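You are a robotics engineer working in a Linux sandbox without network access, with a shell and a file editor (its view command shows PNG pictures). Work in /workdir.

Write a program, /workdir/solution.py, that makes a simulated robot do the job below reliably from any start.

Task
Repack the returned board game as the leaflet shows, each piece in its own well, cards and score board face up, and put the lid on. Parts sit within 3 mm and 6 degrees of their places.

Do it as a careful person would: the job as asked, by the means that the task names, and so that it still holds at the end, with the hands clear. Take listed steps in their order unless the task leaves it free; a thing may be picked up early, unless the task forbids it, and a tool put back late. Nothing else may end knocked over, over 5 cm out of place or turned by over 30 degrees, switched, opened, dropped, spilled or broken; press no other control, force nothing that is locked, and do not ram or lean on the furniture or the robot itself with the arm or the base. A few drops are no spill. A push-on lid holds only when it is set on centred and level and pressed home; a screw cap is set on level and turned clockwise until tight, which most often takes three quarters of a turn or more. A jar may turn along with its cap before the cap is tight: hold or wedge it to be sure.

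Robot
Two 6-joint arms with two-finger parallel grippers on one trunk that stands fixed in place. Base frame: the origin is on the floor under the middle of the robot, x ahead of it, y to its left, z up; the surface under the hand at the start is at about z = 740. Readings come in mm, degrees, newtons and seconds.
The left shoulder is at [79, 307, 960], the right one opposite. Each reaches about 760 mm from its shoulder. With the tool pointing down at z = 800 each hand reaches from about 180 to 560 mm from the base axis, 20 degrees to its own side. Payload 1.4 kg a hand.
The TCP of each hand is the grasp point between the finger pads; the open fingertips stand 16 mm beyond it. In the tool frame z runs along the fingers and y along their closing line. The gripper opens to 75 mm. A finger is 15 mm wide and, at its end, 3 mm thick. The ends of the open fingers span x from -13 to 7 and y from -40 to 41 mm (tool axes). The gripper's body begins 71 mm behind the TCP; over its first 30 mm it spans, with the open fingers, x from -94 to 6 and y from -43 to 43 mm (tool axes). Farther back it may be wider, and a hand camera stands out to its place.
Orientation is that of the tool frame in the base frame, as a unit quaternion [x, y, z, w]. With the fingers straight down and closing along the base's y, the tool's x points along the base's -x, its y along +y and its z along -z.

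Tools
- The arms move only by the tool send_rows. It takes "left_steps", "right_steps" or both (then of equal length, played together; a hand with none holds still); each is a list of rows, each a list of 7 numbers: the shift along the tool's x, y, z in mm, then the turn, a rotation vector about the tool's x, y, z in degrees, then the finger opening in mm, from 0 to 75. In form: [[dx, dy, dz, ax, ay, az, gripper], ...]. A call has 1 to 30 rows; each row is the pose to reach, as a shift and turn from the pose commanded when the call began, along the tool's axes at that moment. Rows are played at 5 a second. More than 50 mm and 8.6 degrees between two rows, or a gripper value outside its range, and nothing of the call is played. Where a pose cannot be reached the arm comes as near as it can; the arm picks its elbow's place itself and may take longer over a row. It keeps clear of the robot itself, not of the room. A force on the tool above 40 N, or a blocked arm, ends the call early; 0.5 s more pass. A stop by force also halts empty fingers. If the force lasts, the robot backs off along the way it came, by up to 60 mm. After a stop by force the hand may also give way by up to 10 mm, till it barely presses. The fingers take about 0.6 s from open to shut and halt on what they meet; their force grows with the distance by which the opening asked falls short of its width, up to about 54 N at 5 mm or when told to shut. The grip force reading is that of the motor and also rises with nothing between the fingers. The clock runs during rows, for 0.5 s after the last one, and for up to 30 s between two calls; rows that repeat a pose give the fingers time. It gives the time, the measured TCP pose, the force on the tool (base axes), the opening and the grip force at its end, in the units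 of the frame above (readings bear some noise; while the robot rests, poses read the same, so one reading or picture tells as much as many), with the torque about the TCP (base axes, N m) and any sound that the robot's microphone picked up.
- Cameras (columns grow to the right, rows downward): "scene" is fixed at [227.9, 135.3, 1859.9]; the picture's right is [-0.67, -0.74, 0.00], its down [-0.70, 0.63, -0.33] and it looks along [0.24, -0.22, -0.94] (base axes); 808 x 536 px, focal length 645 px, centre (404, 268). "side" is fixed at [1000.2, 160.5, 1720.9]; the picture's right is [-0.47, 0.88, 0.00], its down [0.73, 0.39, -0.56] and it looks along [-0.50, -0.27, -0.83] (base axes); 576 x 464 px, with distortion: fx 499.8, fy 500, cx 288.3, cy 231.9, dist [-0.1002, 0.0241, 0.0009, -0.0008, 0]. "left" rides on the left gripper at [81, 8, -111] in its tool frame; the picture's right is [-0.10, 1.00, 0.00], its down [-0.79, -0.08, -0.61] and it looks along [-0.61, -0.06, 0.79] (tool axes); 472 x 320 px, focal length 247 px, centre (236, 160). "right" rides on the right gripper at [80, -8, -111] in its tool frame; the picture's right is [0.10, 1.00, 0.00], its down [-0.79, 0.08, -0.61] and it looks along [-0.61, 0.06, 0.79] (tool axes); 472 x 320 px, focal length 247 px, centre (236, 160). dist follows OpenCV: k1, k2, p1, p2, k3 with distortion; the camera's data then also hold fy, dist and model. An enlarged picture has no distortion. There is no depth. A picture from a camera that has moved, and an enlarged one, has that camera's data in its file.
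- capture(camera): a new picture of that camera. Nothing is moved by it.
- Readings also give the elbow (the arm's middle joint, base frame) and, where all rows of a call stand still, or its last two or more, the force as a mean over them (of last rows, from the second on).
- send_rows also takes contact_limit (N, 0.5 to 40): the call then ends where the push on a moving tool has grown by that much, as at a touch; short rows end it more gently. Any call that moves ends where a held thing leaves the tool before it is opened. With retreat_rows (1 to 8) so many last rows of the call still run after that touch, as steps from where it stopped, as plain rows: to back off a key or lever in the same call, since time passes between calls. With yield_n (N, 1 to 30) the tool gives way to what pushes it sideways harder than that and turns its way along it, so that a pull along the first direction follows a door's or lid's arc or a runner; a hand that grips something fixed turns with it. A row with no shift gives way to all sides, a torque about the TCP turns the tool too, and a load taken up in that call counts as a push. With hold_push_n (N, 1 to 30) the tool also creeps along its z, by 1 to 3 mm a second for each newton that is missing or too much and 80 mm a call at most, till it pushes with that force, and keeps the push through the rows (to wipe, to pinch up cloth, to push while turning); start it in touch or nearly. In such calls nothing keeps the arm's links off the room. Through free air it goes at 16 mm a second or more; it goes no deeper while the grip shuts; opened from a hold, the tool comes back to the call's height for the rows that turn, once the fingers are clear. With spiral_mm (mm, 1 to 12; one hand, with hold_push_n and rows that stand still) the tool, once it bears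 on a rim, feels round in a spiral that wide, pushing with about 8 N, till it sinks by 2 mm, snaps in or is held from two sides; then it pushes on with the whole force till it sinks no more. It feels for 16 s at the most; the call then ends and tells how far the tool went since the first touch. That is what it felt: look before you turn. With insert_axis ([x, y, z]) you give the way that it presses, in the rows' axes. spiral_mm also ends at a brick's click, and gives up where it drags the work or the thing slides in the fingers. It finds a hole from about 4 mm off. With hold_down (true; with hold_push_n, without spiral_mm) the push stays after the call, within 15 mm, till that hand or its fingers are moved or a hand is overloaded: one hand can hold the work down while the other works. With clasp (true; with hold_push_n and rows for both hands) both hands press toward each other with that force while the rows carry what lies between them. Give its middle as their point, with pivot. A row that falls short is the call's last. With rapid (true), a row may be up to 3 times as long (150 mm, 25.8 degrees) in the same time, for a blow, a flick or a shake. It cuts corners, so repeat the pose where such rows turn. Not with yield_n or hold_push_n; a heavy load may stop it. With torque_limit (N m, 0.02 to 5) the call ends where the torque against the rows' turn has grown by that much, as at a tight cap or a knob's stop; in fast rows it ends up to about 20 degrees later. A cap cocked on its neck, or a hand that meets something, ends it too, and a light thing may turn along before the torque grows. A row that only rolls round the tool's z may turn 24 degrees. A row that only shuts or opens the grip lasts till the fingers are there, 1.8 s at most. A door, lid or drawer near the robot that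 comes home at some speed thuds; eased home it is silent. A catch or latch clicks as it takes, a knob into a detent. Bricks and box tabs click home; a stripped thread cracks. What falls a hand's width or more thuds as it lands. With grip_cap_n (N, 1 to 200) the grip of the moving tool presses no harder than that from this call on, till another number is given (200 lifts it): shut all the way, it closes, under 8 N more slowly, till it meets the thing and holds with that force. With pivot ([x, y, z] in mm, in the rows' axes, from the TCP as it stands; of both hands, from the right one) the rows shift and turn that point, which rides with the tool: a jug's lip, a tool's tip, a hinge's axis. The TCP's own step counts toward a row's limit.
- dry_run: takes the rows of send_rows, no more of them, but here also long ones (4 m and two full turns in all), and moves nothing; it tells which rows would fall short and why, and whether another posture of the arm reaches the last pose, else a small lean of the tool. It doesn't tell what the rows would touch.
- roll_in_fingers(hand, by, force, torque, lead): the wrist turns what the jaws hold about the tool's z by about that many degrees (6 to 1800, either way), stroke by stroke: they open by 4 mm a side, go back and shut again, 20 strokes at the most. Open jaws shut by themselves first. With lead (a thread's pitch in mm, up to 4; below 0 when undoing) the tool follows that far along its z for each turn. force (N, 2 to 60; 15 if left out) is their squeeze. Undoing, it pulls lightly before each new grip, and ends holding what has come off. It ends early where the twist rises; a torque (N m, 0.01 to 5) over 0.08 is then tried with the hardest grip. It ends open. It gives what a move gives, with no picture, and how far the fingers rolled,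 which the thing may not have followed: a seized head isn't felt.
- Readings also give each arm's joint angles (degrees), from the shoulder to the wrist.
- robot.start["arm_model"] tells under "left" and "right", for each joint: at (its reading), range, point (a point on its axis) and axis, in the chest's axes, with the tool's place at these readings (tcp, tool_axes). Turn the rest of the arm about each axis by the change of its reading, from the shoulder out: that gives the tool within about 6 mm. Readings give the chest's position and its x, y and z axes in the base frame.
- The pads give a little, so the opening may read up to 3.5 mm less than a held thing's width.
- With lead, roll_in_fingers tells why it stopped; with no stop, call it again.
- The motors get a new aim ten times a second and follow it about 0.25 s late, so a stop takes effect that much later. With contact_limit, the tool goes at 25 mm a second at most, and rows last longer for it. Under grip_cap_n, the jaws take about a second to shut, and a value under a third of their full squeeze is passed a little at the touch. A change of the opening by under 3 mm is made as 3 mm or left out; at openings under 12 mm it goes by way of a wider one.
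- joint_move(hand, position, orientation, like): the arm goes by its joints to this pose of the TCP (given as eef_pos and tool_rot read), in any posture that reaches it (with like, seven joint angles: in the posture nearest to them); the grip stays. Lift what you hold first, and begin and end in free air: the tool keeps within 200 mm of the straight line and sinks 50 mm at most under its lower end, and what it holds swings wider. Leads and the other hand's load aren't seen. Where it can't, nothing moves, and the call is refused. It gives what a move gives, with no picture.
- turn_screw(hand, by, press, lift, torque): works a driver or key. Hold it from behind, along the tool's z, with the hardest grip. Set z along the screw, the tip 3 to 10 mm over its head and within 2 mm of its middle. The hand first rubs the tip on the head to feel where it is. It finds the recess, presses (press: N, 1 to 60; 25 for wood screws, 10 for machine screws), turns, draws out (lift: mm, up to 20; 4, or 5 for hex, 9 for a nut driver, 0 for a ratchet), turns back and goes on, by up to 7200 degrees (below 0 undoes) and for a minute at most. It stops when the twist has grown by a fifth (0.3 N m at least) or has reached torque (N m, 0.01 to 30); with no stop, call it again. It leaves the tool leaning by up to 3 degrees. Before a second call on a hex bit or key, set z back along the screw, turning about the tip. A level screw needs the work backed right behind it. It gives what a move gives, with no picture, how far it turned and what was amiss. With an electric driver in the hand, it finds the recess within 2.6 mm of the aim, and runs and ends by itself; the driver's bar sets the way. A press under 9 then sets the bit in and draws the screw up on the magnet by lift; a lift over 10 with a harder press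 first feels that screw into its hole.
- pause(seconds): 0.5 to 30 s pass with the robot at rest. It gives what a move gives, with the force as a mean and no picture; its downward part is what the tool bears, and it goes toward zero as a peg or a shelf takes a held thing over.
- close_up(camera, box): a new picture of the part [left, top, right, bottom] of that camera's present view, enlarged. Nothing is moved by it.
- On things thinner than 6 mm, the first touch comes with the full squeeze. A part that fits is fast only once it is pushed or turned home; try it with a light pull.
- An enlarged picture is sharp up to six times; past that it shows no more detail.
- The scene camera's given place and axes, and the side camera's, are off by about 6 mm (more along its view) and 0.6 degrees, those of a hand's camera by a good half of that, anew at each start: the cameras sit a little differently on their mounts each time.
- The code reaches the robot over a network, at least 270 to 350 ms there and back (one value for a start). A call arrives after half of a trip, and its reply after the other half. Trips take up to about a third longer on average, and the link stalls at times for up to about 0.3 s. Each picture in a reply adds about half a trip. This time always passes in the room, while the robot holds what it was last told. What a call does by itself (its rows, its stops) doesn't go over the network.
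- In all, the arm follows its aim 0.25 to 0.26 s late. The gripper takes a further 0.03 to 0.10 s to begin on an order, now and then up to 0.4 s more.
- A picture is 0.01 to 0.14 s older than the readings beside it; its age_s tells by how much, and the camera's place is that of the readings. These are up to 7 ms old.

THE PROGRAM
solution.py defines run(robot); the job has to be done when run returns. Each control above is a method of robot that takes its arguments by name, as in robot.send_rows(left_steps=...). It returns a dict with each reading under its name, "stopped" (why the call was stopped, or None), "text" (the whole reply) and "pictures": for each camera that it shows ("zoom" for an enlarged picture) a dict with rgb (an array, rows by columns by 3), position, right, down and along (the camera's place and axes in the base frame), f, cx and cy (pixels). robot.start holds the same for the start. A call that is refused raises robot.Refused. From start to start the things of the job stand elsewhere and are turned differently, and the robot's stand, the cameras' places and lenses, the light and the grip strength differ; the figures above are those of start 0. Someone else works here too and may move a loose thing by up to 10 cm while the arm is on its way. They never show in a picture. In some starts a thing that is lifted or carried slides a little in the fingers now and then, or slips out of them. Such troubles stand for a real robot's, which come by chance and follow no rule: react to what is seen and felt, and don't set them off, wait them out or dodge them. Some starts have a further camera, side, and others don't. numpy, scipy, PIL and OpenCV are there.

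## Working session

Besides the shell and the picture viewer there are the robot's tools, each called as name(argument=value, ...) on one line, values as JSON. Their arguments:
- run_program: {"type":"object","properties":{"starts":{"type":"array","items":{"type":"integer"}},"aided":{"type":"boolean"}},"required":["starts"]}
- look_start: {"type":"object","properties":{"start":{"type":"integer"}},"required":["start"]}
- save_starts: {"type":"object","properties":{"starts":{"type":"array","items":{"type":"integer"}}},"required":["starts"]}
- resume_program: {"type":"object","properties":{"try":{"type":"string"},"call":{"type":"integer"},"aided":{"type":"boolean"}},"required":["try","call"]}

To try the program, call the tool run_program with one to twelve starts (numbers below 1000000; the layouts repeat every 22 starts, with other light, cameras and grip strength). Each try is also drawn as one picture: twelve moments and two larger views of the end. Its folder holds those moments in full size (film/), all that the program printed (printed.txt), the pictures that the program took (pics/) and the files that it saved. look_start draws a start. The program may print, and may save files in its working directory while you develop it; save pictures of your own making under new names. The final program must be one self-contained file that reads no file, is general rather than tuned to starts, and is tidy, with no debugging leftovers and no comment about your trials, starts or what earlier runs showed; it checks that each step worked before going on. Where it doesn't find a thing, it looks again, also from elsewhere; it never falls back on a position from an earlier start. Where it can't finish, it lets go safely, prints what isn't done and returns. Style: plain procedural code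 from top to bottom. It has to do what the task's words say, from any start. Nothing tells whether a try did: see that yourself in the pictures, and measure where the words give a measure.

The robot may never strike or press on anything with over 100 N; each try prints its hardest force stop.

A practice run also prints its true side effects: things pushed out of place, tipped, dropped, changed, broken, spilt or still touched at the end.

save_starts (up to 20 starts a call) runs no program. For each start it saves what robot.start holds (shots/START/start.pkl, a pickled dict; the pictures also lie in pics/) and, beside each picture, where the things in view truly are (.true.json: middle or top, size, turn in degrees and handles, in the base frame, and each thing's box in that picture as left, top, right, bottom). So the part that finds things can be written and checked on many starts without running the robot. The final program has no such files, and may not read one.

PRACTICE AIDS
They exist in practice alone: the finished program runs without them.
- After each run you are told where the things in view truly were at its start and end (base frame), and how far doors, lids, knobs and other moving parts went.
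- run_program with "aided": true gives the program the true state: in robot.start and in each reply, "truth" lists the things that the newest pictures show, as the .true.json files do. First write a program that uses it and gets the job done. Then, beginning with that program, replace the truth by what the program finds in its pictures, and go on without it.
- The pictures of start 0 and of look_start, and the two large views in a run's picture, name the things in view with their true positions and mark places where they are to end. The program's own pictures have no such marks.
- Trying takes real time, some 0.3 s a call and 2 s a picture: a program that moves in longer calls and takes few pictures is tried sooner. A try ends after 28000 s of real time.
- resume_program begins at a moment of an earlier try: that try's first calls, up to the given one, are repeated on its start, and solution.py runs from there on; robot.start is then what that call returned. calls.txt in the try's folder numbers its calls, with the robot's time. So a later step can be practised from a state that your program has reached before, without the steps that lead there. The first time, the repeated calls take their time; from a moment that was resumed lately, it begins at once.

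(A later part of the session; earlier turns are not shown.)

```bash
cd /workdir && cat src/p9_box.py src/pz_run.py
```

```text
# ---------------------------------------------------------------- pulling the box within reach

WORK_PLACES = [(x, y) for x in (310, 340) for y in (0, 40, -40, 80, -80)]


def work_yaw(w):
    """The box is to stand across the robot's front, that way round which is nearer to how the lid lies."""
    if w.work_yaw is None:
        w.work_yaw = np.copysign(90 * DEG, yaw_of(pose_of(w, w.lid)))
    return w.work_yaw


def box_is_placed(w):
    pose, slack = pose_of(w, w.box), 25 if any(piece.packed for piece in w.pieces) else 10
    return (abs(pose[0, 3] - 325) < 15 + slack and abs(pose[1, 3]) < 80 + slack
            and abs(wrapped(yaw_of(pose) - work_yaw(w))) < 0.6 * slack * DEG)


def box_ways(w):
    """Ways of the box to a work place, each with its cost and the pieces that stand in it."""
    start = pose_of(w, w.box)
    spin = wrapped(work_yaw(w) - yaw_of(start))
    fixed = solids_of(w, [w.lid]) + [w.leaflet]
    options = []
    for spin in [spin] + [spin - np.copysign(2 * np.pi, spin)] * int(abs(spin) > 110 * DEG):
        for x, y in WORK_PLACES:
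            for timing in TIMINGS:
                way = ground_way(start, np.array([x, y]), spin, timing)
                blockers = [piece for piece in w.pieces
                            if not piece.packed and is_hit(w.box, way, solids_of(w, [piece]), 13)]
                cost = 3 * len(blockers) + 20 * is_hit(w.box, way, fixed, 8) + abs(spin) / 2
                options.append((cost + (x - 310) / 30 + (y / 60) ** 2 + 0.1 * TIMINGS.index(timing), way, blockers))
    return possible(options)


def drag_box(w, way, hand, grip):
    take_over(w, hand)
    w.arms[hand].opening = 20.0
    travel(w, hand, approach(way[0] @ grip, [90])[0])
    locate(w, hand, w.box)
    for distance in (22, 0):
        goal = approach(pose_of(w, w.box) @ grip, [distance])[0]
        close_in(w, hand, shift(*PAD), goal @ shift(*PAD), 1.5, 2, pace=8)
        if distance:
            see(w, hand, w.box)
    set_fingers(w, hand, 0, 3, grip_cap_n=45)
    tools = [tool_pose(w, hand)]
    for pose in way[:0:-4][::-1]:
        tools += between(tools[-1], pose @ grip, 10, 4)
    suppose(w, w.box, way[-1], flat_spread(8, 5))
    lead(w, {hand: tools[1:]}, 2)
    close_in(w, hand, inv(grip), way[-1], (5, 5, 50), (90, 90, 2), 2)
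    moved = tool_pose(w, hand) @ inv(grip)
    suppose(w, w.box, on_table(*moved[:2, 3], yaw_of(moved)), flat_spread(6, 4))
    follow_box(w)
    set_fingers(w, hand, 20, 2)
    slide(w, hand, approach(tool_pose(w, hand), [75])[0], 10)
    locate(w, hand, w.box)
    follow_box(w)


def place_box(w):
    """Takes the box one step towards a place that both hands reach well."""
    for cost, way, blockers in box_ways(w)[:25]:
        dbg("BOX", round(cost, 1), way[-1][:2, 3], [b.name for b in blockers])  #DBG
        if blockers:
            swept = [(raised(pose, 20), w.box.size / 2 + 8) for pose in way[::-5]]
            for piece in blockers:
                if set_aside(w, piece, ways_in(w, piece, way[-1]), swept):
                    return
            return make_room(w, blockers[0], swept)
        plan = dragging_plan(w, w.box, way, [grip for grip, _ in w.box.grips], 20)
        if plan:
            hand, grip, end = plan
            dbg("DRAG", hand, end, grip[:3, 3], np.degrees(np.arccos(-grip[2, 2])).round())  #DBG
            return drag_box(w, way[:end], hand, grip)
    make_room(w, w.box)


# ---------------------------------------------------------------- the lid

SQUEEZE, COCK = 15.0, 12.0
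BEND = np.array([0.3, 0.1, 0.1, 0.4, 1.2, 0.6]) * DEG
LID_HALF_HEIGHT = LID_SIZE[2] / 2


def clasp_tip(hand):
    """The outer edge of the inner fingertip, with which a wide open hand bears on the lid's side."""
    return np.array([1, -40.4 * HANDS[hand], 16])


def clasp_grip(w, hand, tilt, gap):
    """The tool's pose in the lid's frame, with its fingertip a gap away from the lid's side."""
    side = HANDS[hand]
    return (turn(Z, 90 * DEG - work_yaw(w)) @ shift(side * (LID_SIZE[0] / 2 + gap), 0, 8) @ turn(Y, 10 * DEG * side)
            @ turn(Z, -90 * DEG) @ turn(Y, -tilt * DEG) @ DOWN @ shift(*-clasp_tip(hand)))


def clasp_plan(w, lid):
    """The cost of lifting the lid from a pose onto the box between both hands, and each hand's tilt."""
    seat = pose_of(w, w.box) @ w.lid.seat
    poses = np.array([lid, raised(lid, 90), raised(seat, 70), seat])
    total, tilts = 0, {}
    for hand in HANDS:
        options = []
        for tilt in (12, 0, 22):
            tools = np.concatenate([poses @ clasp_grip(w, hand, tilt, gap) for gap in (18, -SQUEEZE)])
            cost = strain(w, hand, tools).max() + 0.02 * abs(tilt - 12)
            if np.isfinite(cost) and clearance(tools[:2], hand_points(75), solids_of(w, [w.box]) + [w.leaflet]).min() > 8:
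                options.append((cost, tilt))
        cost, tilts[hand] = min(options, default=(np.inf, 0))
        total += cost
    return total, tilts


def pull_lid(w):
    """Slides the lid towards a place where both hands can lift it."""
    start = pose_of(w, w.lid)
    spin = wrapped(work_yaw(w) - yaw_of(start))
    fixed = solids_of(w, [w.box]) + [w.leaflet]
    options = []
    for x in range(340, 581, 30):
        for y in range(-260, 261, 40):
            ways = [ground_way(start, np.array([x, y]), spin, timing) for timing in TIMINGS]
            cost = clasp_plan(w, ways[0][-1])[0] + norm((x, y) - start[:2, 3]) / 300
            if np.isfinite(cost):
                options += islice(((cost, way) for way in ways if not is_hit(w.lid, way, fixed, 16)), 1)
    if not pull(w, w.lid, [way for _, way in possible(options)[:8]], (0, 30), 75, 14):
        raise Trouble("no hand can pull the lid within reach")


def pair_pose(w):
    """A frame between the two fingertips that clasp the lid."""
    left, right = (tool_pose(w, hand) @ shift(*clasp_tip(hand)) for hand in HANDS)
    across = (left - right)[:3, 3]
    ahead = np.cross(across, (left + right)[:3, 2])
    axes = np.stack([across, ahead, np.cross(across, ahead)], 1)
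    pose = shift(*(left + right)[:3, 3] / 2)
    pose[:3, :3] = axes / norm(axes, axis=0)
    return pose


def move_lid(w, goals, pace):
    """Carries the clasped lid through poses."""
    start, held = pose_of(w, w.lid), inv(pair_pose(w)) @ pose_of(w, w.lid)
    way = [start]
    for goal in goals:
        way += between(way[-1], goal, pace, pace / 2)
    lead(w, {hand: [pose @ inv(start) @ tool_pose(w, hand) for pose in way[1:]] for hand in HANDS}, 2, True)
    suppose(w, w.lid, pair_pose(w) @ held, spread(1 + 0.02 * pace * len(way), 0.5 + 0.04 * len(way)))
    for hand in HANDS:
        at = w.index[hand + " bend"]
        w.cov[at, at] += np.diag((BEND / 3) ** 2)


def see_lid(w):
    """Looks at the lid and the box with all cameras, and gives the lid's shift and turn from its seat."""
    seen = 0
    for camera in ("scene", "left", "right"):
        view = take_view(w, camera) if camera in HANDS else view_of(w, camera, w.lid, 15)
        seen += fit(w, view, w.lid, reach=5, need=0.35, surprise=7) >= 0.35
        fit(w, view, w.box, reach=3, need=0.6, surprise=5)
    if seen < 2:
        raise Trouble("the lid is not where it should be")
    off = as_step(inv(pose_of(w, w.box) @ w.lid.seat) @ pose_of(w, w.lid)) / spread(1, 1)
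    dbg("LID", off, [w.arms[h].force.tolist() for h in HANDS], *[w.value[h + " bend"] / DEG for h in HANDS])  #DBG
    return off


def clasp_lid(w, tilts):
    for hand in HANDS:
        w.arms[hand].opening = 75.0
        rise(w, hand)
        travel(w, hand, raised(pose_of(w, w.lid) @ clasp_grip(w, hand, tilts[hand], 18), 75))
        locate(w, hand, w.lid)
    for hand in HANDS:
        tip = shift(*clasp_tip(hand))
        for gap, height in ((14, 12), (6, 0)):
            goal = raised(pose_of(w, w.lid) @ clasp_grip(w, hand, tilts[hand], gap), height)
            close_in(w, hand, tip, goal @ tip, 1.5, 1, pace=8)
            if height:
                see(w, hand, w.lid)
    lead(w, {hand: [pose_of(w, w.lid) @ clasp_grip(w, hand, tilts[hand], gap) for gap in np.linspace(5, -SQUEEZE, 10)]
             for hand in HANDS}, 2)
    w.clasped = True
    for hand in HANDS:
        forget(w, hand + " bend", BEND)
    loosen(w, w.lid, flat_spread(3, 1))
    see_lid(w)


def unclasp_lid(w):
    """Moves the hands apart and up."""
    outward = pair_pose(w)[:3, 0]
    w.clasped = False
    for hand in HANDS:
        forget(w, hand + " bend")
        w.value[hand + " bend"][:] = 0
    for move in (lambda side: shift(*outward * side * 14), lambda side: shift(z=70)):
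        lead(w, {hand: between(tool_pose(w, hand), move(side) @ tool_pose(w, hand), 4, 2) for hand, side in HANDS.items()})


def cocked(w, corner, aside, depth, rise):
    """The lid's pose with one corner lowest: aside from the box's corner, a depth below its rim,
    and with the two next corners higher by the rise."""
    inside = corner * (LID_SIZE[:2] / 2 - WALL)
    outside = corner * np.array([BOX_X, BOX_Y]) * (1 + aside / 90)
    tilt = turn(Y, rise / 2 / inside[0]) @ turn(X, -rise / 2 / inside[1])
    return pose_of(w, w.box) @ shift(*outside, BOX_TOP - depth) @ tilt @ shift(*-inside, LID_HALF_HEIGHT)


def hook_lid_on(w, aside):
    """Hooks one corner of the lid over the box, draws it against both walls there, and lowers the rest."""
    corner = np.sign(pose_of(w, w.box)[:2, :2].T @ (-1, 1))
    move_lid(w, [cocked(w, corner, aside, -20, COCK)], 8)
    for depth in (-6, 1, 8):
        see_lid(w)
        move_lid(w, [cocked(w, corner, aside, depth, COCK)], 2)
    see_lid(w)
    loosen(w, w.box, flat_spread(4, 1))
    move_lid(w, [cocked(w, corner, -2, 8, COCK), cocked(w, corner, -3, 8, COCK / 2), cocked(w, corner, -4, 11, 0)], 1)
    for _ in range(3):
        see_lid(w)
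        height, lean = lid_height(w)
        if height < 5 or height + 100 * lean > LID_SIZE[2] - WALL - 2:
            break
        lid = pose_of(w, w.lid)
        move_lid(w, [on_table(*lid[:2, 3], yaw_of(lid)) @ raised(w.lid.seat, max(height - 12, 1))], 2)
    return height < 15


def lid_height(w):
    """How high the lid is above its seat, and how far it leans."""
    lid = pose_of(w, w.lid)
    return lid[2, 3] - TABLE - w.lid.seat[2, 3], np.arccos(min(lid[2, 2], 1))


def lift_lid_on(w, tilts):
    """Lifts the lid between both hands and sets it on the box; if it does not go on, it is laid down again."""
    for hand in HANDS:
        park(w, hand)
    see(w, "scene", w.box, 20)
    clasp_lid(w, tilts)
    lying = pose_of(w, w.lid)
    lifted = raised(lying, TABLE + CARRY_HEIGHT + 10 + LID_HALF_HEIGHT - lying[2, 3])
    for _ in range(2):
        move_lid(w, [lifted], 6)
    see_lid(w)
    if not hook_lid_on(w, 3 + w.lid.tries / 2):
        move_lid(w, [raised(pose_of(w, w.lid), lifted[2, 3] - pose_of(w, w.lid)[2, 3]), lifted, raised(lying, 8)], 6)
        see_lid(w)
        move_lid(w, [raised(lying, -1)], 2)
        raise Trouble("the lid does not go over the box")
    unclasp_lid(w)
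    suppose(w, w.lid, pose_of(w, w.lid), spread((1, 1, 5), 1.5))


def press_lid(w):
    """Presses the lid home with two fingertips, and looks whether it is."""
    lid = pose_of(w, w.lid)
    plans = [(*best_way(w, hand, approach(lid @ np.array(top_grips(w.lid)), REACH_IN), 75, [], obstacles(w, w.things)), hand)
             for hand in HANDS]
    _, k, hand = min(plans)
    grip = top_grips(w.lid)[k]
    take_over(w, hand)
    travel(w, hand, approach(lid @ grip, REACH_IN)[-1])
    see(w, hand, w.lid)
    lid = pose_of(w, w.lid)
    home = on_table(*lid[:2, 3], yaw_of(lid)) @ w.lid.seat
    close_in(w, hand, np.eye(4), raised(lid @ grip, 2), 2, 2, pace=8)
    tool = tool_pose(w, hand)
    lead(w, {hand: between(tool, raised(home @ grip, -10), 2, 2)}, 4)
    dbg("PRESS", w.arms[hand].force, (tool - tool_pose(w, hand))[:3, 3])  #DBG
    slide(w, hand, approach(tool, REACH_IN)[-1], 8)
    suppose(w, w.lid, home, spread((2, 2, 4), 1.5))
    see(w, hand, w.lid)
    park(w, hand)
    see(w, "scene", w.lid, 20)
    height, lean = lid_height(w)
    dbg("HOME", height, lean / DEG)  #DBG
    w.lid.packed = abs(height) < 2.5 and lean < 1.2 * DEG


def close_box(w):
    """Takes the lid one step towards its place on the box."""
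    cost, tilts = clasp_plan(w, pose_of(w, w.lid))
    dbg("CLASP", round(cost, 1), tilts, pose_of(w, w.lid)[:3, 3], yaw_of(pose_of(w, w.lid)) / DEG)  #DBG
    if cost > 1 + w.lid.tries / 2:
        return pull_lid(w)
    lift_lid_on(w, tilts)
    press_lid(w)


# ---------------------------------------------------------------- the job

def free_hands(w):
    """Opens the hands, unless they still hold a piece."""
    if w.clasped:
        unclasp_lid(w)
        w.lid.found = False
    for hand, arm in w.arms.items():
        if arm.opening == 0:
            set_fingers(w, hand, 0, 2)
        piece = held_by(w, hand)
        if piece and arm.width < piece.width / 2:
            suppose(w, piece, pose_of(w, piece), spread(5, 5))
            piece.found = False
        if arm.opening == 0 and not held_by(w, hand):
            set_fingers(w, hand, arm.width + 10, 2)


def next_step(w):
    """Does the first thing that is still to do."""
    for piece in w.pieces:
        if piece.holder:
            return lay_down(w, piece)
    missing = [thing.name for thing in w.things if not thing.found]
    if missing:
        raise Trouble("not found: " + ", ".join(missing))
    if not box_is_placed(w):
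        w.box.tries += 1
        return place_box(w)
    for piece in w.pieces:
        if not piece.packed:
            if piece is w.pieces[-1]:
                inspect(w, w.pieces[:-1])
            piece.tries += 1
            return pack(w, piece)
    w.lid.tries += 1
    close_box(w)


def run(robot):
    robot = _Count(robot)  #DBG
    w = new_world(robot)
    troubles, look_round = 0, True
    look_round = dbg_load(w)  #DBG
    while not w.lid.packed and troubles < 7 and max(thing.tries for thing in w.things) < 12:
        try:
            if look_round:
                free_hands(w)
                survey(w)
                dbg_state(w)  #DBG
            look_round = False
            dbg_save(w)  #DBG
            next_step(w)
        except Trouble as trouble:
            print("Trouble: %s." % trouble)
            dbg("TROUBLE", trouble)  #DBG
            troubles, look_round = troubles + 1, True
            troubles += 3 * ("not found" in str(trouble))  #DBG
    free_hands(w)
    for hand in HANDS:
        park(w, hand)
    left = [thing.name for thing in w.pieces + [w.lid] if not thing.packed]
    print("Not done: %s." % ", ".join(left) if left else "The game is packed and its lid is on.")
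```

```bash
cd /workdir && cat src/p6_search.py
```

```text
# ---------------------------------------------------------------- finding the things

WORK_MIDDLE, WORK_HALF = np.array([505.0, 0]), np.array([350.0, 640])
TILTS = [turn(Z, way) @ turn(Y, tilt * DEG) @ turn(Z, -way) for tilt, count in ((0, 1), (18, 6), (36, 9)) for way in around(count)]
LOOKOUTS = (("left", 560, 280), ("left", 330, 330), ("right", 600, -330), ("right", 330, -300),
            ("left", 420, 20), ("right", 640, -20), ("left", 700, 420))


def lying_ways(thing, rest, place, fineness, coarsest=15 * DEG):
    """Poses of a thing at rest at a place, turned every way that makes a difference."""
    upright = abs(rest[2, 2]) > 0.99
    if upright and thing.round:
        return on_table(*place[:2]) @ rest[None]
    span = 2 * np.pi / (len(thing.turns) if upright else len(thing.turns) // len(EVERY_WAY))
    step = min(fineness / thing.size.max(), coarsest)
    return on_table(*place[:2]) @ turn(Z, around(int(span / step), span)) @ rest


def is_taken(w, place):
    """Whether a thing that has been found already stands at a place."""
    return any(gaps(np.r_[place[:2], pose[2, 3]], (pose, half)) < 4
               for pose, half in solids_of(w, [thing for thing in w.things if not thing.holder]))


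def best_match(w, view, thing, rest, near, reach):
    """The score and the pose of a thing at rest within reach of a pose."""
    if thing.size.max() > 100:
        poses = shift(*near[:3, 3]) @ turn(Z, np.arange(-8, 9, 2) * DEG) @ shift(*-near[:3, 3]) @ near
    else:
        poses = lying_ways(thing, rest, near[:3, 3], 6)
    return match(w, view, thing, poses, reach)[0]


def tipping(thing, pose, other):
    """The least angle by which a thing has to be tipped from one pose to lie as in another."""
    return np.arccos(np.clip(((pose @ thing.turns)[:, 2, :3] @ other[2, :3]).max(), -1, 1))


def rest_of(thing, pose):
    """The way of lying on the table that is most like a pose."""
    return min(thing.rests, key=lambda rest: tipping(thing, pose, rest))


def is_on_mat(thing, pose):
    rest = rest_of(thing, pose)
    return pose[2, 3] < TABLE + rest[2, 3] + 4 and tipping(thing, pose, rest) < 8 * DEG


def is_in_box(w, pose):
    return w.box.found and gaps(pose[:3, 3], (pose_of(w, w.box), w.box.size / 2 + (0, 0, 50))) < 0


def best_start(w, view, thing, starts, doubt, reach):
    """Takes a thing to be at that one of several poses from which most of its edges fit, and gives that fit's share."""
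    results = []
    for start in starts:
        suppose(w, thing, start, doubt, thing.holder)
        share = fit(w, view, thing, reach=reach, need=np.inf, surprise=3)
        results.append((thing.support * share ** 0.3, share, start))
    _, share, start = max(results, key=lambda result: result[0])
    suppose(w, thing, start, doubt, thing.holder)
    return share


def settle_on(w, view, thing, pose):
    """Takes a thing to lie at a matched pose and fits its edges; the box is tried both ways round."""
    if thing is w.box:
        best_start(w, view, thing, pose @ turn(Z, around(2)), flat_spread(6, 3), 5)
        pose = pose_of(w, thing)
    suppose(w, thing, pose, flat_spread(20, 10))
    share = fit(w, view, thing, reach=4 if thing.size.max() > 100 else 2.5, need=0.3)
    if share < 0.3:
        suppose(w, thing, pose, flat_spread(5, 4))
    return share


def search(w, view, wanted):
    """Looks for things all over a picture, and takes a closer look at each likely place."""
    hints = [(score, thing, rest, pose) for thing in wanted for rest in thing.rests
             for score, pose in match(w, view, thing, lying_ways(thing, rest, WORK_MIDDLE, 20), WORK_HALF, from_above=True)
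             if score > 0.25]
    hints.sort(key=lambda hint: -hint[0] - hint[1].size.max() / 500)
    tried = []
    for _, thing, _, pose in hints:
        place = pose[:3, 3]
        if thing.found or is_taken(w, place) or any(thing is other and norm(place - at) < 12 for other, at in tried):
            continue
        rivals = [(other, rest, near) for _, other, rest, near in hints if not other.found
                  and norm(near[:2, 3] - place[:2]) < 12 and (other.size.max() > 100) == (thing.size.max() > 100)]
        tried += [(other, place) for other, _, _ in rivals]
        close = take_close_view(w, view.camera, carry(pose, block(*thing.size)), 30)
        (score, pose), winner = max(((best_match(w, close, other, rest, near, 14), other) for other, rest, near in rivals),
                                    key=lambda result: result[0][0])
        dbg("search", view.camera, thing.name, place, "->", winner.name, round(score, 2), [(o.name, round(best_match(w, close, o, r, n, 14)[0], 2)) for o, r, n in rivals])  #DBG
        if score > (0.4 if winner.size.max() > 100 else 0.56) and not is_taken(w, pose[:3, 3]):
            settle_on(w, close, winner, pose)


def table_colours(w, points):
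    """The colours that the last overview shows at points of the table, and whether it shows them."""
    pixels = project(w.overview, carry(inv(w.value["scene"]), np.c_[points, np.full(len(points), TABLE)]))
    return sample(w.overview, pixels[None])[0], in_sight(w.overview, pixels, [], 1)


def find_leaflet(w):
    """Marks off the leaflet's stand: the large pale patch at the far side of the table."""
    grid = np.stack(np.meshgrid(np.arange(620, 900, 5.0), np.arange(-560, 560, 5.0), indexing="ij"), -1)
    rgb, seen = table_colours(w, grid.reshape(-1, 2))
    paper = (likeness(w.overview, rgb, "grey") > 0.5) & seen
    for pose, half in solids_of(w, w.things):
        paper &= gaps(np.c_[grid.reshape(-1, 2), np.full(len(rgb), pose[2, 3])], (pose, half)) > 8
    paper = cv2.morphologyEx(paper.reshape(grid.shape[:2]).astype(np.uint8), cv2.MORPH_OPEN, np.ones((2, 2), np.uint8))
    count, labels, stats, _ = cv2.connectedComponentsWithStats(paper)
    w.leaflet = shift(870, 0, TABLE + 150), np.array([150.0, 400, 150])
    if count > 1 and stats[1:, cv2.CC_STAT_AREA].max() > 300:
        sheet = labels == 1 + stats[1:, cv2.CC_STAT_AREA].argmax()
        front = grid[sheet.argmax(0), np.arange(sheet.shape[1])][sheet.any(0)]
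        slants = np.tan(np.arange(-25, 26) * DEG)
        slant = slants[np.argmin([np.mean(x - x.min()) for x in front[:, 0] - slants[:, None] * front[:, 1]])]
        axes = turn(Z, -np.arctan(slant))
        local = front @ axes[:2, :2]
        edge = np.percentile(local[:, 0], 20)
        low, high = local[local[:, 0] < edge + 40, 1].min(), local[local[:, 0] < edge + 40, 1].max()
        w.leaflet = axes @ shift(edge + 146, (low + high) / 2, TABLE + 150), np.array([150, (high - low) / 2 + 8, 150])


def still_there(w, thing):
    """Whether a thing lies where it did; a closer look decides where the overview shows the colour of the mat."""
    pose, view = pose_of(w, thing), w.overview
    outline = project(view, carry(inv(w.value["scene"]) @ pose, thing.parts[0][0]))
    outline = outline[hull(outline)[0]]
    inside = np.vstack([outline.mean(0) + share * (outline - outline.mean(0)) for share in (0.3, 0.55, 0.8)])
    clear = in_sight(view, inside, hand_outlines(w, view), 4)
    mat = (likeness(view, sample(view, inside[None]), "mat") * clear).mean()
    dbg("  there", thing.name, round(float(mat), 2)) if mat > (0.25 if thing.size.max() > 100 else 0.45) else None  #DBG
    if mat < (0.25 if thing.size.max() > 100 else 0.45):
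        return True
    return fit(w, view_of(w, "scene", thing, 20), thing, reach=5, need=0.5) >= 0.5


def survey(w):
    """Parks the arms, checks that the loose things are where they were, and looks for those that are not."""
    for hand in HANDS:
        park(w, hand)
    w.overview = take_view(w, "scene")
    loose = [thing for thing in w.things if not thing.packed and not thing.holder]
    for thing in loose:
        thing.found = thing.found and still_there(w, thing)
        if thing.die and not thing.found:
            thing.lines = []
    search(w, w.overview, [thing for thing in loose if not thing.found])
    follow_box(w)
    if w.leaflet is None:
        find_leaflet(w)
    if not w.calibrated and w.box.found:
        calibrate(w)
    for piece in w.pieces:
        if w.box.found and not piece.found and pose_of(w, piece)[2, 3] > 0:
            search_near(w, piece, pose_of(w, piece)[:2, 3])
    for hand, x, y in LOOKOUTS:
        if all(thing.found for thing in loose):
            break
        park(w, other_hand(hand))
        if go_and_see(w, hand, np.array([x, y, TABLE]), (400, 460)):
            search(w, take_view(w, hand), [thing for thing in loose if not thing.found])
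    for piece in w.pieces:
        if w.box.found and not piece.found:
            search_near(w, piece, pose_of(w, w.box)[:2, 3])


def other_hand(hand):
    return "left" if hand == "right" else "right"


def follow_box(w):
    """Keeps the packed pieces with the box."""
    for piece in w.pieces:
        if piece.packed:
            suppose(w, piece, nearest_turn(piece, pose_of(w, w.box) @ piece.seat, pose_of(w, piece)), spread(1, 2))


def is_seated(w, camera, piece):
    """Looks whether a piece lies in its well."""
    seat = nearest_turn(piece, piece.seat, inv(pose_of(w, w.box)) @ pose_of(w, piece))
    view = take_close_view(w, camera, carry(pose_of(w, w.box) @ seat, block(*piece.size)), 14)
    fit(w, view, w.box, need=0.5, surprise=5)
    suppose(w, piece, pose_of(w, w.box) @ seat, spread((1, 1, 0.7), (1, 1, 2)))
    share = fit(w, view, piece, reach=3, need=0.52)
    piece.found = piece.packed = share >= 0.52 and is_in_well(w, piece)
    dbg("SEAT", piece.name, piece.packed, round(share, 2), (inv(pose_of(w, w.box)) @ pose_of(w, piece) - seat)[:3, 3])  #DBG
    return piece.packed


def is_in_well(w, piece):
    pose = inv(pose_of(w, w.box)) @ pose_of(w, piece)
    return ((np.abs(pose - piece.seat)[:3, 3] < (3, 3, 2)).all() and tipping(piece, pose, piece.seat) < 5 * DEG)


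def look_from_new_side(w, point, sides):
    """Takes a hand's camera to see a point from another side than those in the list, and gives that hand."""
    options = []
    for hand in HANDS:
        tools, costs = viewpoints(w, hand, point, (200, 250, 330))
        eyes = (tools @ w.value[hand])[:, :3, 3]
        costs = costs + norm(eyes - point, axis=1) / 100 + w.arms[hand].parked + 3 * bool(held_by(w, hand))
        costs += sum(4 * ramp(norm(eyes - side, axis=1), 140, 40) for side in sides)
        options += [(cost, hand, tool, eye) for cost, tool, eye in zip(costs, tools, eyes)]
    if not options:
        return None
    _, hand, tool, eye = cheapest(*options)
    sides.append(eye)
    take_over(w, hand)
    travel(w, hand, tool, 3)
    return hand


def is_explained(w, view, piece, pose):
    """Whether another piece shows a piece's colour where that would be in a picture."""
    to_camera = inv(camera_belief(w, view.camera)[0])
    pixel, own = project(view, (to_camera @ pose)[None, :3, 3]), piece.parts[0][1].replace("mint", "green")
    return any(outside(pixel, project(view, carry(to_camera @ pose_of(w, other), points)))[0] < 4
               for other in w.pieces if other.found and other is not piece for points, colour in other.parts + other.marks
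               if colour and colour.replace("mint", "green") == own)


def search_near(w, piece, place):
    """Looks from close by for a piece that may lie anyhow about a place: in the box, or on another thing."""
    point, sides = np.r_[place, TABLE + INSERT_TOP], []
    by_box = norm(place - pose_of(w, w.box)[:2, 3]) < 150
    for _ in range(3):
        hand = look_from_new_side(w, point, sides)
        if not hand:
            return
        if by_box:
            see(w, hand, w.box)
            if is_seated(w, hand, piece):
                return
        view = take_view(w, hand)
        hints = [hint for rest in piece.rests for hint in
                 match(w, view, piece, raised(lying_ways(piece, rest, place, 8), INSERT_TOP), 120, ground="any")]
        hints = [hint for hint in hints if hint[0] > 0.3 and not is_explained(w, view, piece, hint[1])]
        if not hints:
            continue
        score, pose = max(hints, key=lambda hint: hint[0])
        view = take_close_view(w, hand, carry(pose, block(*piece.size)), 18)
        level = np.concatenate([lying_ways(piece, rest, (0, 0), 8, 22 * DEG) for rest in piece.rests])
        level[:, :3, 3] = 0
        starts = [match(w, view, piece, shift(*pose[:3, 3]) @ tilt @ level, 14, True, ground="any")[0][1] for tilt in TILTS]
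        share = best_start(w, view, piece, starts, spread(14, 12), 3.5)
        dbg("NEAR", piece.name, round(score, 2), round(share, 2), pose_of(w, piece)[:3, 3], pose_of(w, piece)[:3, 2])  #DBG
        if share >= 0.55:
            fit(w, view, piece, reach=3.5)
            hand = look_from_new_side(w, pose_of(w, piece)[:3, 3], sides)
            if hand and by_box:
                see(w, hand, w.box)
            if hand and follow(w, view_of(w, hand, piece, 18), piece):
                piece.packed = is_in_well(w, piece)
                dbg("NEAR", piece.name, piece.packed, pose_of(w, piece)[:3, 3], pose_of(w, piece)[:3, 2])  #DBG
                return
        piece.found = False


# ---------------------------------------------------------------- measuring the robot's own errors

def calibrate(w):
    """Looks at the box from several postures of each arm, and at the fingertips."""
    views = []
    for hand in HANDS:
        middle = pose_of(w, w.box)[:3, 3] + (0, 0, 30)
        tools, cost = viewpoints(w, hand, middle, (270, 330, 400), (-18, 0, 18), 48)
        if not len(tools):
            continue
        joints = true_joints(w, hand, tools) * (2, 1, 1, 1, 1.5, 0.6)
        chosen = [int(np.argmin(cost))]
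        while len(chosen) < 6:
            chosen.append(int(np.argmax(norm(joints[:, None] - joints[chosen], axis=2).min(1) - 0.4 * cost)))
        for k in chosen[:1] + sorted(chosen[1:], key=lambda k: joints[k, 5]):
            try:
                travel(w, hand, tools[k], 3)
            except Trouble:
                continue
            view = take_view(w, hand)
            score, start = best_match(w, view, w.box, np.eye(4), pose_of(w, w.box), 45)
            if score > 0.2 and fit(w, view, w.box, start, 7, 0.6) >= 0.6:
                views.append((view, w.arms[hand].lead))
        park(w, hand)
    if len(views) < 4:
        w.box.found = False
        raise Trouble("the hands do not see the box where it was")
    # The first fits began far from the truth, so the same pictures are weighed once more.
    known = {thing.name: pose_of(w, thing) for thing in w.things if thing.found}
    w.cov = w.first_cov.copy()
    for thing in w.things:
        if thing.found:
            suppose(w, thing, known[thing.name], flat_spread(10, 3))
    for view, lead in views:
        note_joints(w, view.camera, view.joints)
        w.arms[view.camera].lead = lead
        fit(w, view, w.box, reach=5, need=0.6)
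    for hand in HANDS:
        note_joints(w, hand, PARKED)
        measure_fingers(w, hand)
    fit(w, view_of(w, "scene", w.box, 20), w.box, reach=6, need=0.6)
    w.calibrated = True


def measure_fingers(w, hand):
    """Finds where the camera sits on the hand, from the fingertips in its pictures."""
    for y in (300, 200, 400):
        travel(w, hand, on_table(330, y * HANDS[hand]) @ shift(z=170) @ DOWN)
        shares = []
        for opening in (70, 30):
            set_fingers(w, hand, opening, 3)
            pieces = hand_pieces(w.arms[hand].width + 0.2)
            tips = new_thing(None, (40, 40, 40), list(zip(pieces, ("dark", "dark", None, None))), holder=hand)
            view = take_close_view(w, hand, carry(tool_pose(w, hand), np.vstack(pieces[:2])), 8)
            shares.append(fit(w, view, tips, reach=9, need=0.7))
        if min(shares) >= 0.7:
            break
    park(w, hand)
```

```bash
cd /workdir && cat src/p5_motion.py
```

```text
# ---------------------------------------------------------------- keeping clear

TABLE_SOLID = (shift(500, 0, TABLE - 100), np.array([2000.0, 2000, 100]))


def obstacles(w, but=()):
    things = [thing for thing in w.things if not thing.holder and not any(thing is other for other in but)]
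    return [TABLE_SOLID] + solids_of(w, things) + ([w.leaflet] if w.leaflet else [])


def gaps(points, solid):
    """How far points lie outside a solid; below 0 inside it."""
    pose, half = solid
    beyond = np.abs((points - pose[:3, 3]) @ pose[:3, :3]) - half
    return norm(np.maximum(beyond, 0), axis=-1) + np.minimum(beyond.max(-1), 0)


def clearance(poses, balls, solids):
    """For each pose, the least gap between the balls that ride on it and the solids."""
    points = carry(poses, balls[:, :3])
    middle = points.reshape(-1, 3).mean(0)
    size = norm(points - middle, axis=-1).max() + 100
    least = np.full(points.shape[:-2], 50.0)
    for solid in solids:
        if gaps(middle, solid) < size:
            least = np.minimum(least, (gaps(points, solid) - balls[:, 3]).min(-1))
    return least


def footprint(thing, spacing=8.0):
    """Points round the waist of a thing's bounding block, as balls of no size."""
    half, level = thing.size / 2, 10.0 if thing.name == "box" else 0.0
    xs, ys, zs = (np.linspace(-h, h, int(2 * h / spacing) + 2) for h in half)
    if thing.size[2] > thing.size[0]:
        return np.array([(x, y, z, 0) for x in xs[[0, -1]] for y in ys[[0, -1]] for z in zs])
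    return np.array([(x, y, level, 0) for x in xs for y in ys if x in xs[[0, -1]] or y in ys[[0, -1]]])


def held_by(w, hand):
    return next((piece for piece in w.pieces if piece.holder == hand), None)


def carried_balls(w, hand):
    """The hand and what it holds."""
    balls, piece = hand_points(w.arms[hand].width), held_by(w, hand)
    if piece:
        corners = np.vstack([footprint(piece, 20)[:, :3], block(*piece.size)])
        balls = np.vstack([balls, np.c_[carry(w.value[piece.name], corners), np.zeros(len(corners))]])
    return balls


# ---------------------------------------------------------------- moving

SLACK = 2.5
FRICTION = np.array([0.08, 0.36, 0.2, 0.42, 0.45, 0.45]) * DEG
DROOP = np.array([0, -0.05, -0.06, 0.03, 0, 0]) * DEG


def true_joints(w, hand, tool):
    return joints_for(hand, shift(*shoulder(hand)) @ inv(w.value[hand + " base"]) @ tool)


def strain(w, hand, tools, slack=0.0):
    """How awkward tool poses are for the arm: 0 if easy, inf if out of its reach."""
    joints = true_joints(w, hand, tools) - w.value[hand + " offset"]
    margin = np.nan_to_num(np.minimum(joints - JOINT_LOW, JOINT_HIGH - joints), nan=-1) / DEG
    room, spare = stand_gap(hand, tools), np.nan_to_num(spare_reach(joints))
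    cost = (ramp(margin, EASY_MARGIN, 4) ** 2).sum(-1) + ramp(room, 35, 15) ** 2 + 2 * ramp(spare, 40, 10) ** 2
    return np.where((margin.min(-1) > 4 - slack) & (room > 15 - slack) & (spare > 11 - 3.5 * slack), cost, np.inf)


def joints_to_command(w, hand, tool):
    """The joint angles to ask for, so that the tool truly comes to a pose."""
    joints = true_joints(w, hand, tool)
    if not np.isfinite(joints).all():
        raise Trouble("a pose is out of the %s hand's reach" % hand)
    return joints - joint_error(w, hand, joints)


def note_reply(w, reply):
    for hand, arm in w.arms.items():
        joints = joints_for(hand, read_pose(reply, hand))
        note_joints(w, hand, joints if np.isfinite(joints).all() else arm.joints)
        arm.width, arm.force = reply[hand + "_gripper_width"], np.array(reply[hand + "_wrist_force"])


def play(w, paths, **options):
    """Leads one hand, or both together, through lists of joint angles."""
    if not all(((JOINT_LOW < path) & (path < JOINT_HIGH)).all() for path in map(np.array, paths.values())):
        raise Trouble("a way leads out of reach")
    for first in range(0, len(next(iter(paths.values()))), 30):
        rows = {}
        for hand, path in paths.items():
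            arm = w.arms[hand]
            poses = [tool_at(hand, joints) for joints in path[first:first + 30]]
            rows[hand + "_steps"] = [(as_step(inv(arm.command) @ pose) / spread(1, 1)).tolist() + [arm.opening]
                                     for pose in poses]
            arm.planned, arm.parked = poses[-1], False
        try:
            reply = w.robot.send_rows(**rows, **options)
        except w.robot.Refused as refusal:
            raise Trouble("a move was refused: %s" % refusal)
        note_reply(w, reply)
        reason = reply["stopped"] or next((key for key in reply if "out of reach" in key), None)
        for hand in paths:
            w.arms[hand].command = read_pose(reply, hand) if reason else w.arms[hand].planned
        dbg_play(w, paths, reply)  #DBG
        if reason:
            raise Trouble("a move ended early: %s" % reason)


def commanded_joints(w, hand):
    joints = joints_for(hand, w.arms[hand].command)
    return joints if np.isfinite(joints).all() else w.arms[hand].joints


def joint_way(hand, start, end, back=0.0):
    """Joint angles from start to end that ease in and out, with the shoulder drawn back on the way."""
    bow = np.array([0, -back, 0, 0, 0, 0])
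    count = 1
    while True:
        share = np.linspace(0, 1, count + 1)[:, None]
        share = 0.5 * share + 0.25 * (1 - np.cos(np.pi * share))
        way = start + (end - start) * share + bow * np.sin(np.pi * share)
        poses = np.array([tool_at(hand, joints) for joints in way])
        steps = np.array([as_step(step) for step in inv(poses[:-1]) @ poses[1:]])
        excess = max(norm(steps[:, :3], axis=1).max() / 45, norm(steps[:, 3:], axis=1).max() / (8.2 * DEG))
        if excess <= 1:
            return list(way[1:]), poses[1:]
        count = max(count + 1, int(count * excess))


def swing(w, hand, joints, hold=2):
    """Goes to joint angles through free air."""
    balls, solids = carried_balls(w, hand), obstacles(w)
    ways = []
    for back in np.array([0, 4, 8, 14, 22, 32]) * DEG:
        way, poses = joint_way(hand, commanded_joints(w, hand), joints, back)
        poses = np.array([w.arms[hand].command] + list(poses))
        spare = min(gap.min() - min(30, gap[0] - 3, gap[-1] - 3)
                    for gap in (clearance(poses, balls, solids), stand_gap(hand, poses)))
        ways.append((spare - 20 * back, way))
        if spare >= 0:
            break
    else:
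        way = max(ways, key=lambda pair: pair[0])[1]
    play(w, {hand: way + way[-1:] * hold})


def travel(w, hand, tool, hold=2):
    swing(w, hand, joints_to_command(w, hand, tool), hold)


def slide(w, hand, tool, mm=15.0, hold=1):
    """Goes in a straight line to a pose."""
    start = commanded_joints(w, hand)
    start = w.value[hand + " base"] @ shift(*-shoulder(hand)) @ tool_at(hand, start + joint_error(w, hand, start))
    way = [joints_to_command(w, hand, pose) for pose in between(start, tool, mm, 5)]
    play(w, {hand: way + way[-1:] * hold})


def lead(w, ways, hold=1, loaded=False):
    """Takes hands from where they truly are through poses, asking each joint for as much more as friction holds back.

    Loaded hands also keep the push that they have.
    """
    paths = {}
    for hand, way in ways.items():
        arm = w.arms[hand]
        moves = true_joints(w, hand, np.array(way)) - true_joints(w, hand, tool_pose(w, hand))
        going = np.clip((moves - np.vstack([np.zeros((4, 6)), moves])[:len(way)]) / (0.06 * DEG), -1, 1)
        extra = going * FRICTION + (1 - np.abs(going)) * arm.extra * loaded
        path = list((commanded_joints(w, hand) - arm.extra if loaded else arm.joints + DROOP) + moves + extra)
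        paths[hand], arm.extra = path + path[-1:] * hold, np.nan_to_num(extra[-1])
    play(w, paths)


def correction(now, goal, degrees):
    """The move that takes one pose to another, less the turns about the base axes that are too small to make."""
    spin = Rotation.from_matrix(goal[:3, :3] @ now[:3, :3].T).as_rotvec()
    spin *= np.abs(spin) > np.asarray(degrees) * DEG
    return as_pose(np.r_[goal[:3, 3], spin]) @ shift(*-now[:3, 3])


def close_in(w, hand, rider, goal, mm, degrees, tries=3, pace=4.0):
    """Steers a frame that rides on the tool to a goal, till the readings put it within mm on each axis."""
    for _ in range(tries):
        tool = tool_pose(w, hand)
        move = correction(tool @ rider, goal, degrees)
        if (np.abs((goal - tool @ rider)[:3, 3]) < mm).all() and np.allclose(move[:3, :3], np.eye(3)):
            return
        lead(w, {hand: between(tool, move @ tool, pace, 2)})


def set_fingers(w, hand, opening, hold=1, **options):
    w.arms[hand].opening = float(np.clip(opening, 0, 75))
    play(w, {hand: [commanded_joints(w, hand)] * (1 + hold)}, **options)


def rise(w, hand, height=95.0):
    """Lifts the hand until all that it carries is that high above the table, or as far as it reaches."""
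    tool, balls = tool_pose(w, hand), carried_balls(w, hand)
    lack = TABLE + height - (carry(tool, balls[:, :3])[:, 2] - balls[:, 3]).min()
    for lift in np.arange(lack, 0, -10):
        for target in (raised(tool, lift), shift(-0.3 * lift, 0, lift) @ tool):
            if np.isfinite(strain(w, hand, target, SLACK)):
                return slide(w, hand, target, 22, 0)


def park(w, hand):
    """Swings an arm out of the way and out of the scene camera's view; what it holds stays over the mat."""
    arm, pose = w.arms[hand], tool_at(hand, PARKED)
    if arm.parked:
        return
    if w.overview:
        rise(w, hand)
        if held_by(w, hand):
            return swing(w, hand, WAITING)
        swing(w, hand, PARKED, 0)
    try:
        note_reply(w, w.robot.joint_move(hand=hand, position=pose[:3, 3].tolist(),
                                         orientation=Rotation.from_matrix(pose[:3, :3]).as_quat().tolist()))
        arm.command = pose
    except w.robot.Refused:
        swing(w, hand, PARKED)
    arm.parked = True


def take_over(w, hand):
    park(w, other_hand(hand))
    rise(w, hand)


def viewpoints(w, hand, point, distances, leans=(0,), margin=35):
    """Tool poses from which the hand's camera sees a point, with their costs."""
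    mount, away = w.value[hand], point - shoulder(hand)
    bearings = np.arctan2(away[1], away[0]) + np.arange(-90, 91, 15) * DEG
    tilts = np.array([-25, -12, 0, 12, 25, 38])
    axes = (turn(Z, bearings)[:, None, None] @ turn(Y, -tilts * DEG)[:, None] @ turn(X, np.array(leans) * DEG)
            @ DOWN).reshape(-1, 4, 4)
    tools = np.concatenate([shift(*point) @ axes @ shift(*-carry(mount, [(0, -0.17 * d, d)])[0]) for d in distances])
    cost = strain(w, hand, tools) + (1 + (tools @ mount)[:, 2, 2]) * 2
    tools, cost = tools[np.isfinite(cost)], cost[np.isfinite(cost)]
    if len(tools):
        solids = obstacles(w)
        free = clearance(tools, carried_balls(w, hand)[::3], solids) > margin
        free &= ~blocked((tools @ mount)[:, :3, 3], point, [s for s in solids if gaps(point, s) > 1])
        tools, cost = tools[free], cost[free]
    return tools, cost


def go_and_see(w, hand, point, distances, like=None):
    """Takes the hand's camera to where it sees a point, if possible in a posture like a given one."""
    tools, cost = viewpoints(w, hand, point, distances)
    if not len(tools):
        return False
    like = w.arms[hand].joints if like is None else true_joints(w, hand, like)
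    rise(w, hand, 60)
    travel(w, hand, tools[np.argmin(cost + norm(true_joints(w, hand, tools) - like, axis=1))], 3)
    return True
```

```bash
cd /workdir && grep -n "search\|red pawn" runs/035_start8/printed.txt | cut -c1-260 | head -30; cat dev/st.py dev/dbg.py dev/refit.py; ls runs/035_start8/pics | head -30
```

```text
3:Trouble: no hand can grip the red pawn.
4:Trouble: no hand can grip the red pawn.
5:Trouble: no hand can grip the red pawn.
6:Trouble: no hand can grip the red pawn.
7:Trouble: no hand can grip the red pawn.
8:Not done: red pawn, blue pawn, yellow pawn, score board, lid.
import sys,pickle,glob; sys.path[:0]=['/workdir','/workdir/dev']
import solution as S; from solution import *
S._D.save=False
def state(run,n):
    r,_,s=run.partition('_'); d=glob.glob('/workdir/runs/%03d_start%s'%(int(r),s or '*'))[0]
    w=new_world(Record(start=pickle.load(open(d+'/state/start.pkl','rb')))); S._D.resume=(d,n); dbg_load(w); return w
def piece(w,name): return [t for t in w.things if t.name.startswith(name)][0]
import os as _os, pickle as _pickle, time as _time
_D=Record(n=0,log=None,save=True,last=None,keep=True,t0=_time.time())
np.set_printoptions(precision=2,suppress=True,linewidth=200)
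def dbg(*a):
    if _D.log is None: _D.log=open('log.txt','w') if _D.save else open('/dev/null','w')
    print(*a,*(['t=%.0f/%.0f'%(getattr(_D,'clock',0),_time.time()-_D.t0)] if a and str(a[0]).isupper() else []),file=_D.log,flush=True)
def dbg_fit(w,view,thing,L):
    if L['need']==np.inf and _D.save: return
    _D.n+=1; _D.last=L
    st=as_step(inv(L['expected'])@L['pose']); R=L['world'][:3,:3]
    dbg('  fit',_D.n,view.camera,thing.name,'f%d n%d share %.2f'%(view.f,len(L['points']),L['share']),'step',R@st[:3],R@st[3:]/DEG,'chi %.1f'%np.sqrt(st@inv(L['prior'])@st),'' if L['share']>=L['need'] else 'REJECT')
    im=np.clip(view.rgb[...,::-1],0,255).astype(np.uint8).copy()
    for u,e,c in zip(project(view,carry(L['pose'],L['points'])),L['errors'],L['clear']):
        cv2.circle(im,(int(u[0]*4-2),int(u[1]*4-2)),3,(0,255,0) if abs(e)<L['tolerance'] and c>.3 else (255,0,255),-1,cv2.LINE_AA,2)
    cv2.putText(im,'%d %s %.2f'%(_D.n,thing.name,L['share']),(4,16),0,.55,(255,255,255),1,cv2.LINE_AA)
    _D.im=im
    if _D.save:
        _os.makedirs('dbg',exist_ok=True); cv2.imwrite('dbg/%04d.jpg'%_D.n,im,[1,85])
        if _D.keep: _pickle.dump(dict(view=Record(**{**view.__dict__,'rgb':np.round(view.rgb).astype(np.uint8)}),name=thing.name,pose=L['pose'],expected=L['expected'],prior=L['prior'],outlines=L['outlines'],camera=L['camera'],solids=L['solids'],share=L['share'],held=thing.holder,width={h:a.width for h,a in w.arms.items()},mount=w.value.get(view.camera)),open('dbg/%04d.pkl'%_D.n,'wb'))
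def dbg_play(w,paths,reply):
    for h in paths:
        e=as_step(inv(w.arms[h].command)@read_pose(reply,h))
        bad=reply['stopped'] or [k for k in reply if 'out of reach' in k]
        if bad or norm(reply[h+'_wrist_force'])>14: dbg('  play',h,'t=%.0f'%reply['clock'],'err',w.arms[h].command[:3,:3]@e[:3],'F',reply[h+'_wrist_force'],bad or '')
    _D.clock=reply['clock']
    if _D.save:
        with open('joints.txt','a') as f:
            for h in paths: print(_D.calls,h,len(paths[h]),*np.round(commanded_joints(w,h)/DEG,3),*np.round(w.arms[h].joints/DEG,3),*reply[h+'_wrist_force'],*np.round(tool_pose(w,h)[:3,3],2),file=f)
def dbg_state(w):
    for h in HANDS: dbg(h,'off',w.value[h+' offset']/DEG,'base',as_step(shift(*-shoulder(h))@w.value[h+' base'])/spread(1,1),'mount',w.value[h][:3,3],'given',w.arms[h].mount[:3,3])
    for t in w.things: dbg('   ',t.name,t.found and (pose_of(w,t)[:3,3],round(yaw_of(pose_of(w,t))/DEG,1),round(pose_of(w,t)[2,2],2)),'packed' if t.packed else '')
    dbg('leaflet',w.leaflet and (w.leaflet[0][:3,3],yaw_of(w.leaflet[0])/DEG,w.leaflet[1]))

_D.resume=None
class _Count:
    def __init__(s,robot):
        s._r=robot; s._n=0; s.start=robot.start; s.Refused=robot.Refused
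        if _D.resume: s._n=_D.resume[1]; s.start=_pickle.load(open(_D.resume[0]+'/state/start.pkl','rb'))
        _os.makedirs('state',exist_ok=True); _pickle.dump({k:v for k,v in s.start.items()},open('state/start.pkl','wb'))
    def __getattr__(s,k):
        f=getattr(s._r,k)
        def g(**kw):
            s._n+=1; _D.calls=s._n
            r=f(**kw)
            for key in r:
                if 'sound' in key or 'heard' in key: dbg('  sound',key,r[key])
            return r
        return g
_STATIC=('parts','marks','solids','rests','turns','grips','seat','rim','size','edges','kinds','round')
def dbg_save(w):
    d={k:v for k,v in w.__dict__.items() if k not in ('robot','box','lid','pieces','things')}
    th=[{k:v for k,v in t.__dict__.items() if k not in _STATIC} for t in w.things]
    _pickle.dump((d,th),open('state/%04d.pkl'%w.robot._n,'wb')); dbg('== state',w.robot._n)
def dbg_load(w):
    if not _D.resume: return True
    d,th=_pickle.load(open('%s/state/%04d.pkl'%_D.resume,'rb')); w.__dict__.update(d)
    for t,x in zip(w.things,th): t.__dict__.update(x)
    for h in HANDS:
        if h+' bend' not in w.value: add_unknown(w,h+' bend',np.zeros(6),np.zeros(6))
    return False
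import sys,pickle,glob; sys.path[:0]=['/workdir','/workdir/dev']
import solution as S; from solution import *
S._D.save=False
def things():
    b=new_box(); P=new_pieces(); b.edges,b.kinds=box_edges(P); return {t.name:t for t in [b,new_lid()]+P}
TH=things()
def load(run,n):
    d=pickle.load(open(glob.glob('/workdir/runs/%03d_*'%run)[0]+'/dbg/%04d.pkl'%n,'rb')) if isinstance(run,int) else pickle.load(open(run+'/dbg/%04d.pkl'%n,'rb'))
    d['view'].rgb=d['view'].rgb.astype(np.float32); return d
def refit(d,reach=2.5):
    t=TH[d['name']]
    S.camera_belief=lambda w,c:(d['camera'],np.zeros((6,6)))
    S.belief=lambda w,n,h:(d['camera']@d['expected'],np.eye(6))
    S.hand_outlines=lambda w,v:d['outlines']; S.solids_of=lambda w,x:d['solids']
    w=Record(cov=d['prior']-np.diag(spread(.08,.05)**2),things=[],arms={},value={})
    s=S.fit(w,d['view'],t,reach=reach,need=2)
    return s,S._D.last,S._D.im
000_left.json
000_left.png
000_right.json
000_right.png
000_scene.json
000_scene.png
000_side.json
000_side.png
003_scene.json
003_scene.png
004_zoom.json
004_zoom.png
005_zoom.json
005_zoom.png
006_zoom.json
006_zoom.png
007_zoom.json
007_zoom.png
009_zoom.json
009_zoom.png
010_zoom.json
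010_zoom.png
011_zoom.json
011_zoom.png
012_zoom.json
012_zoom.png
013_zoom.json
013_zoom.png
014_zoom.json
014_zoom.png
```

```bash
cd /workdir && grep -n "PACK score" -A45 runs/035_start14/printed.txt | cut -c1-220; grep -h "SEAT score" runs/03[1-5]*/printed.txt; ls dev
```

```text
__pycache__
base.py
boxviews.pkl
build.py
dbg.py
exp_clasp.py
exp_die.py
exp_fric.py
f.sh
fake.py
far.py
fit1.pkl
fr.py
fr2.py
fr3.py
geo1.py
h18.py
jt.py
kin0.py
kin1.pkl
lay.py
layouts.pkl
leaf.py
leaflets.pkl
log.sh
mont.py
o1.py
o2.py
o3.py
o4.py
o5.py
o6.py
o7.py
o8.py
o9.py
pic.py
plot.py
r1.py
r2.py
r3.py
r4.py
refit.py
rep.py
run_a.py
run_b.py
st.py
t1.py
t2.py
t3.py
t4.py
t5.py
t6.py
tab.py
truecam.pkl
truecam.py
tt.py
vis0.py
```

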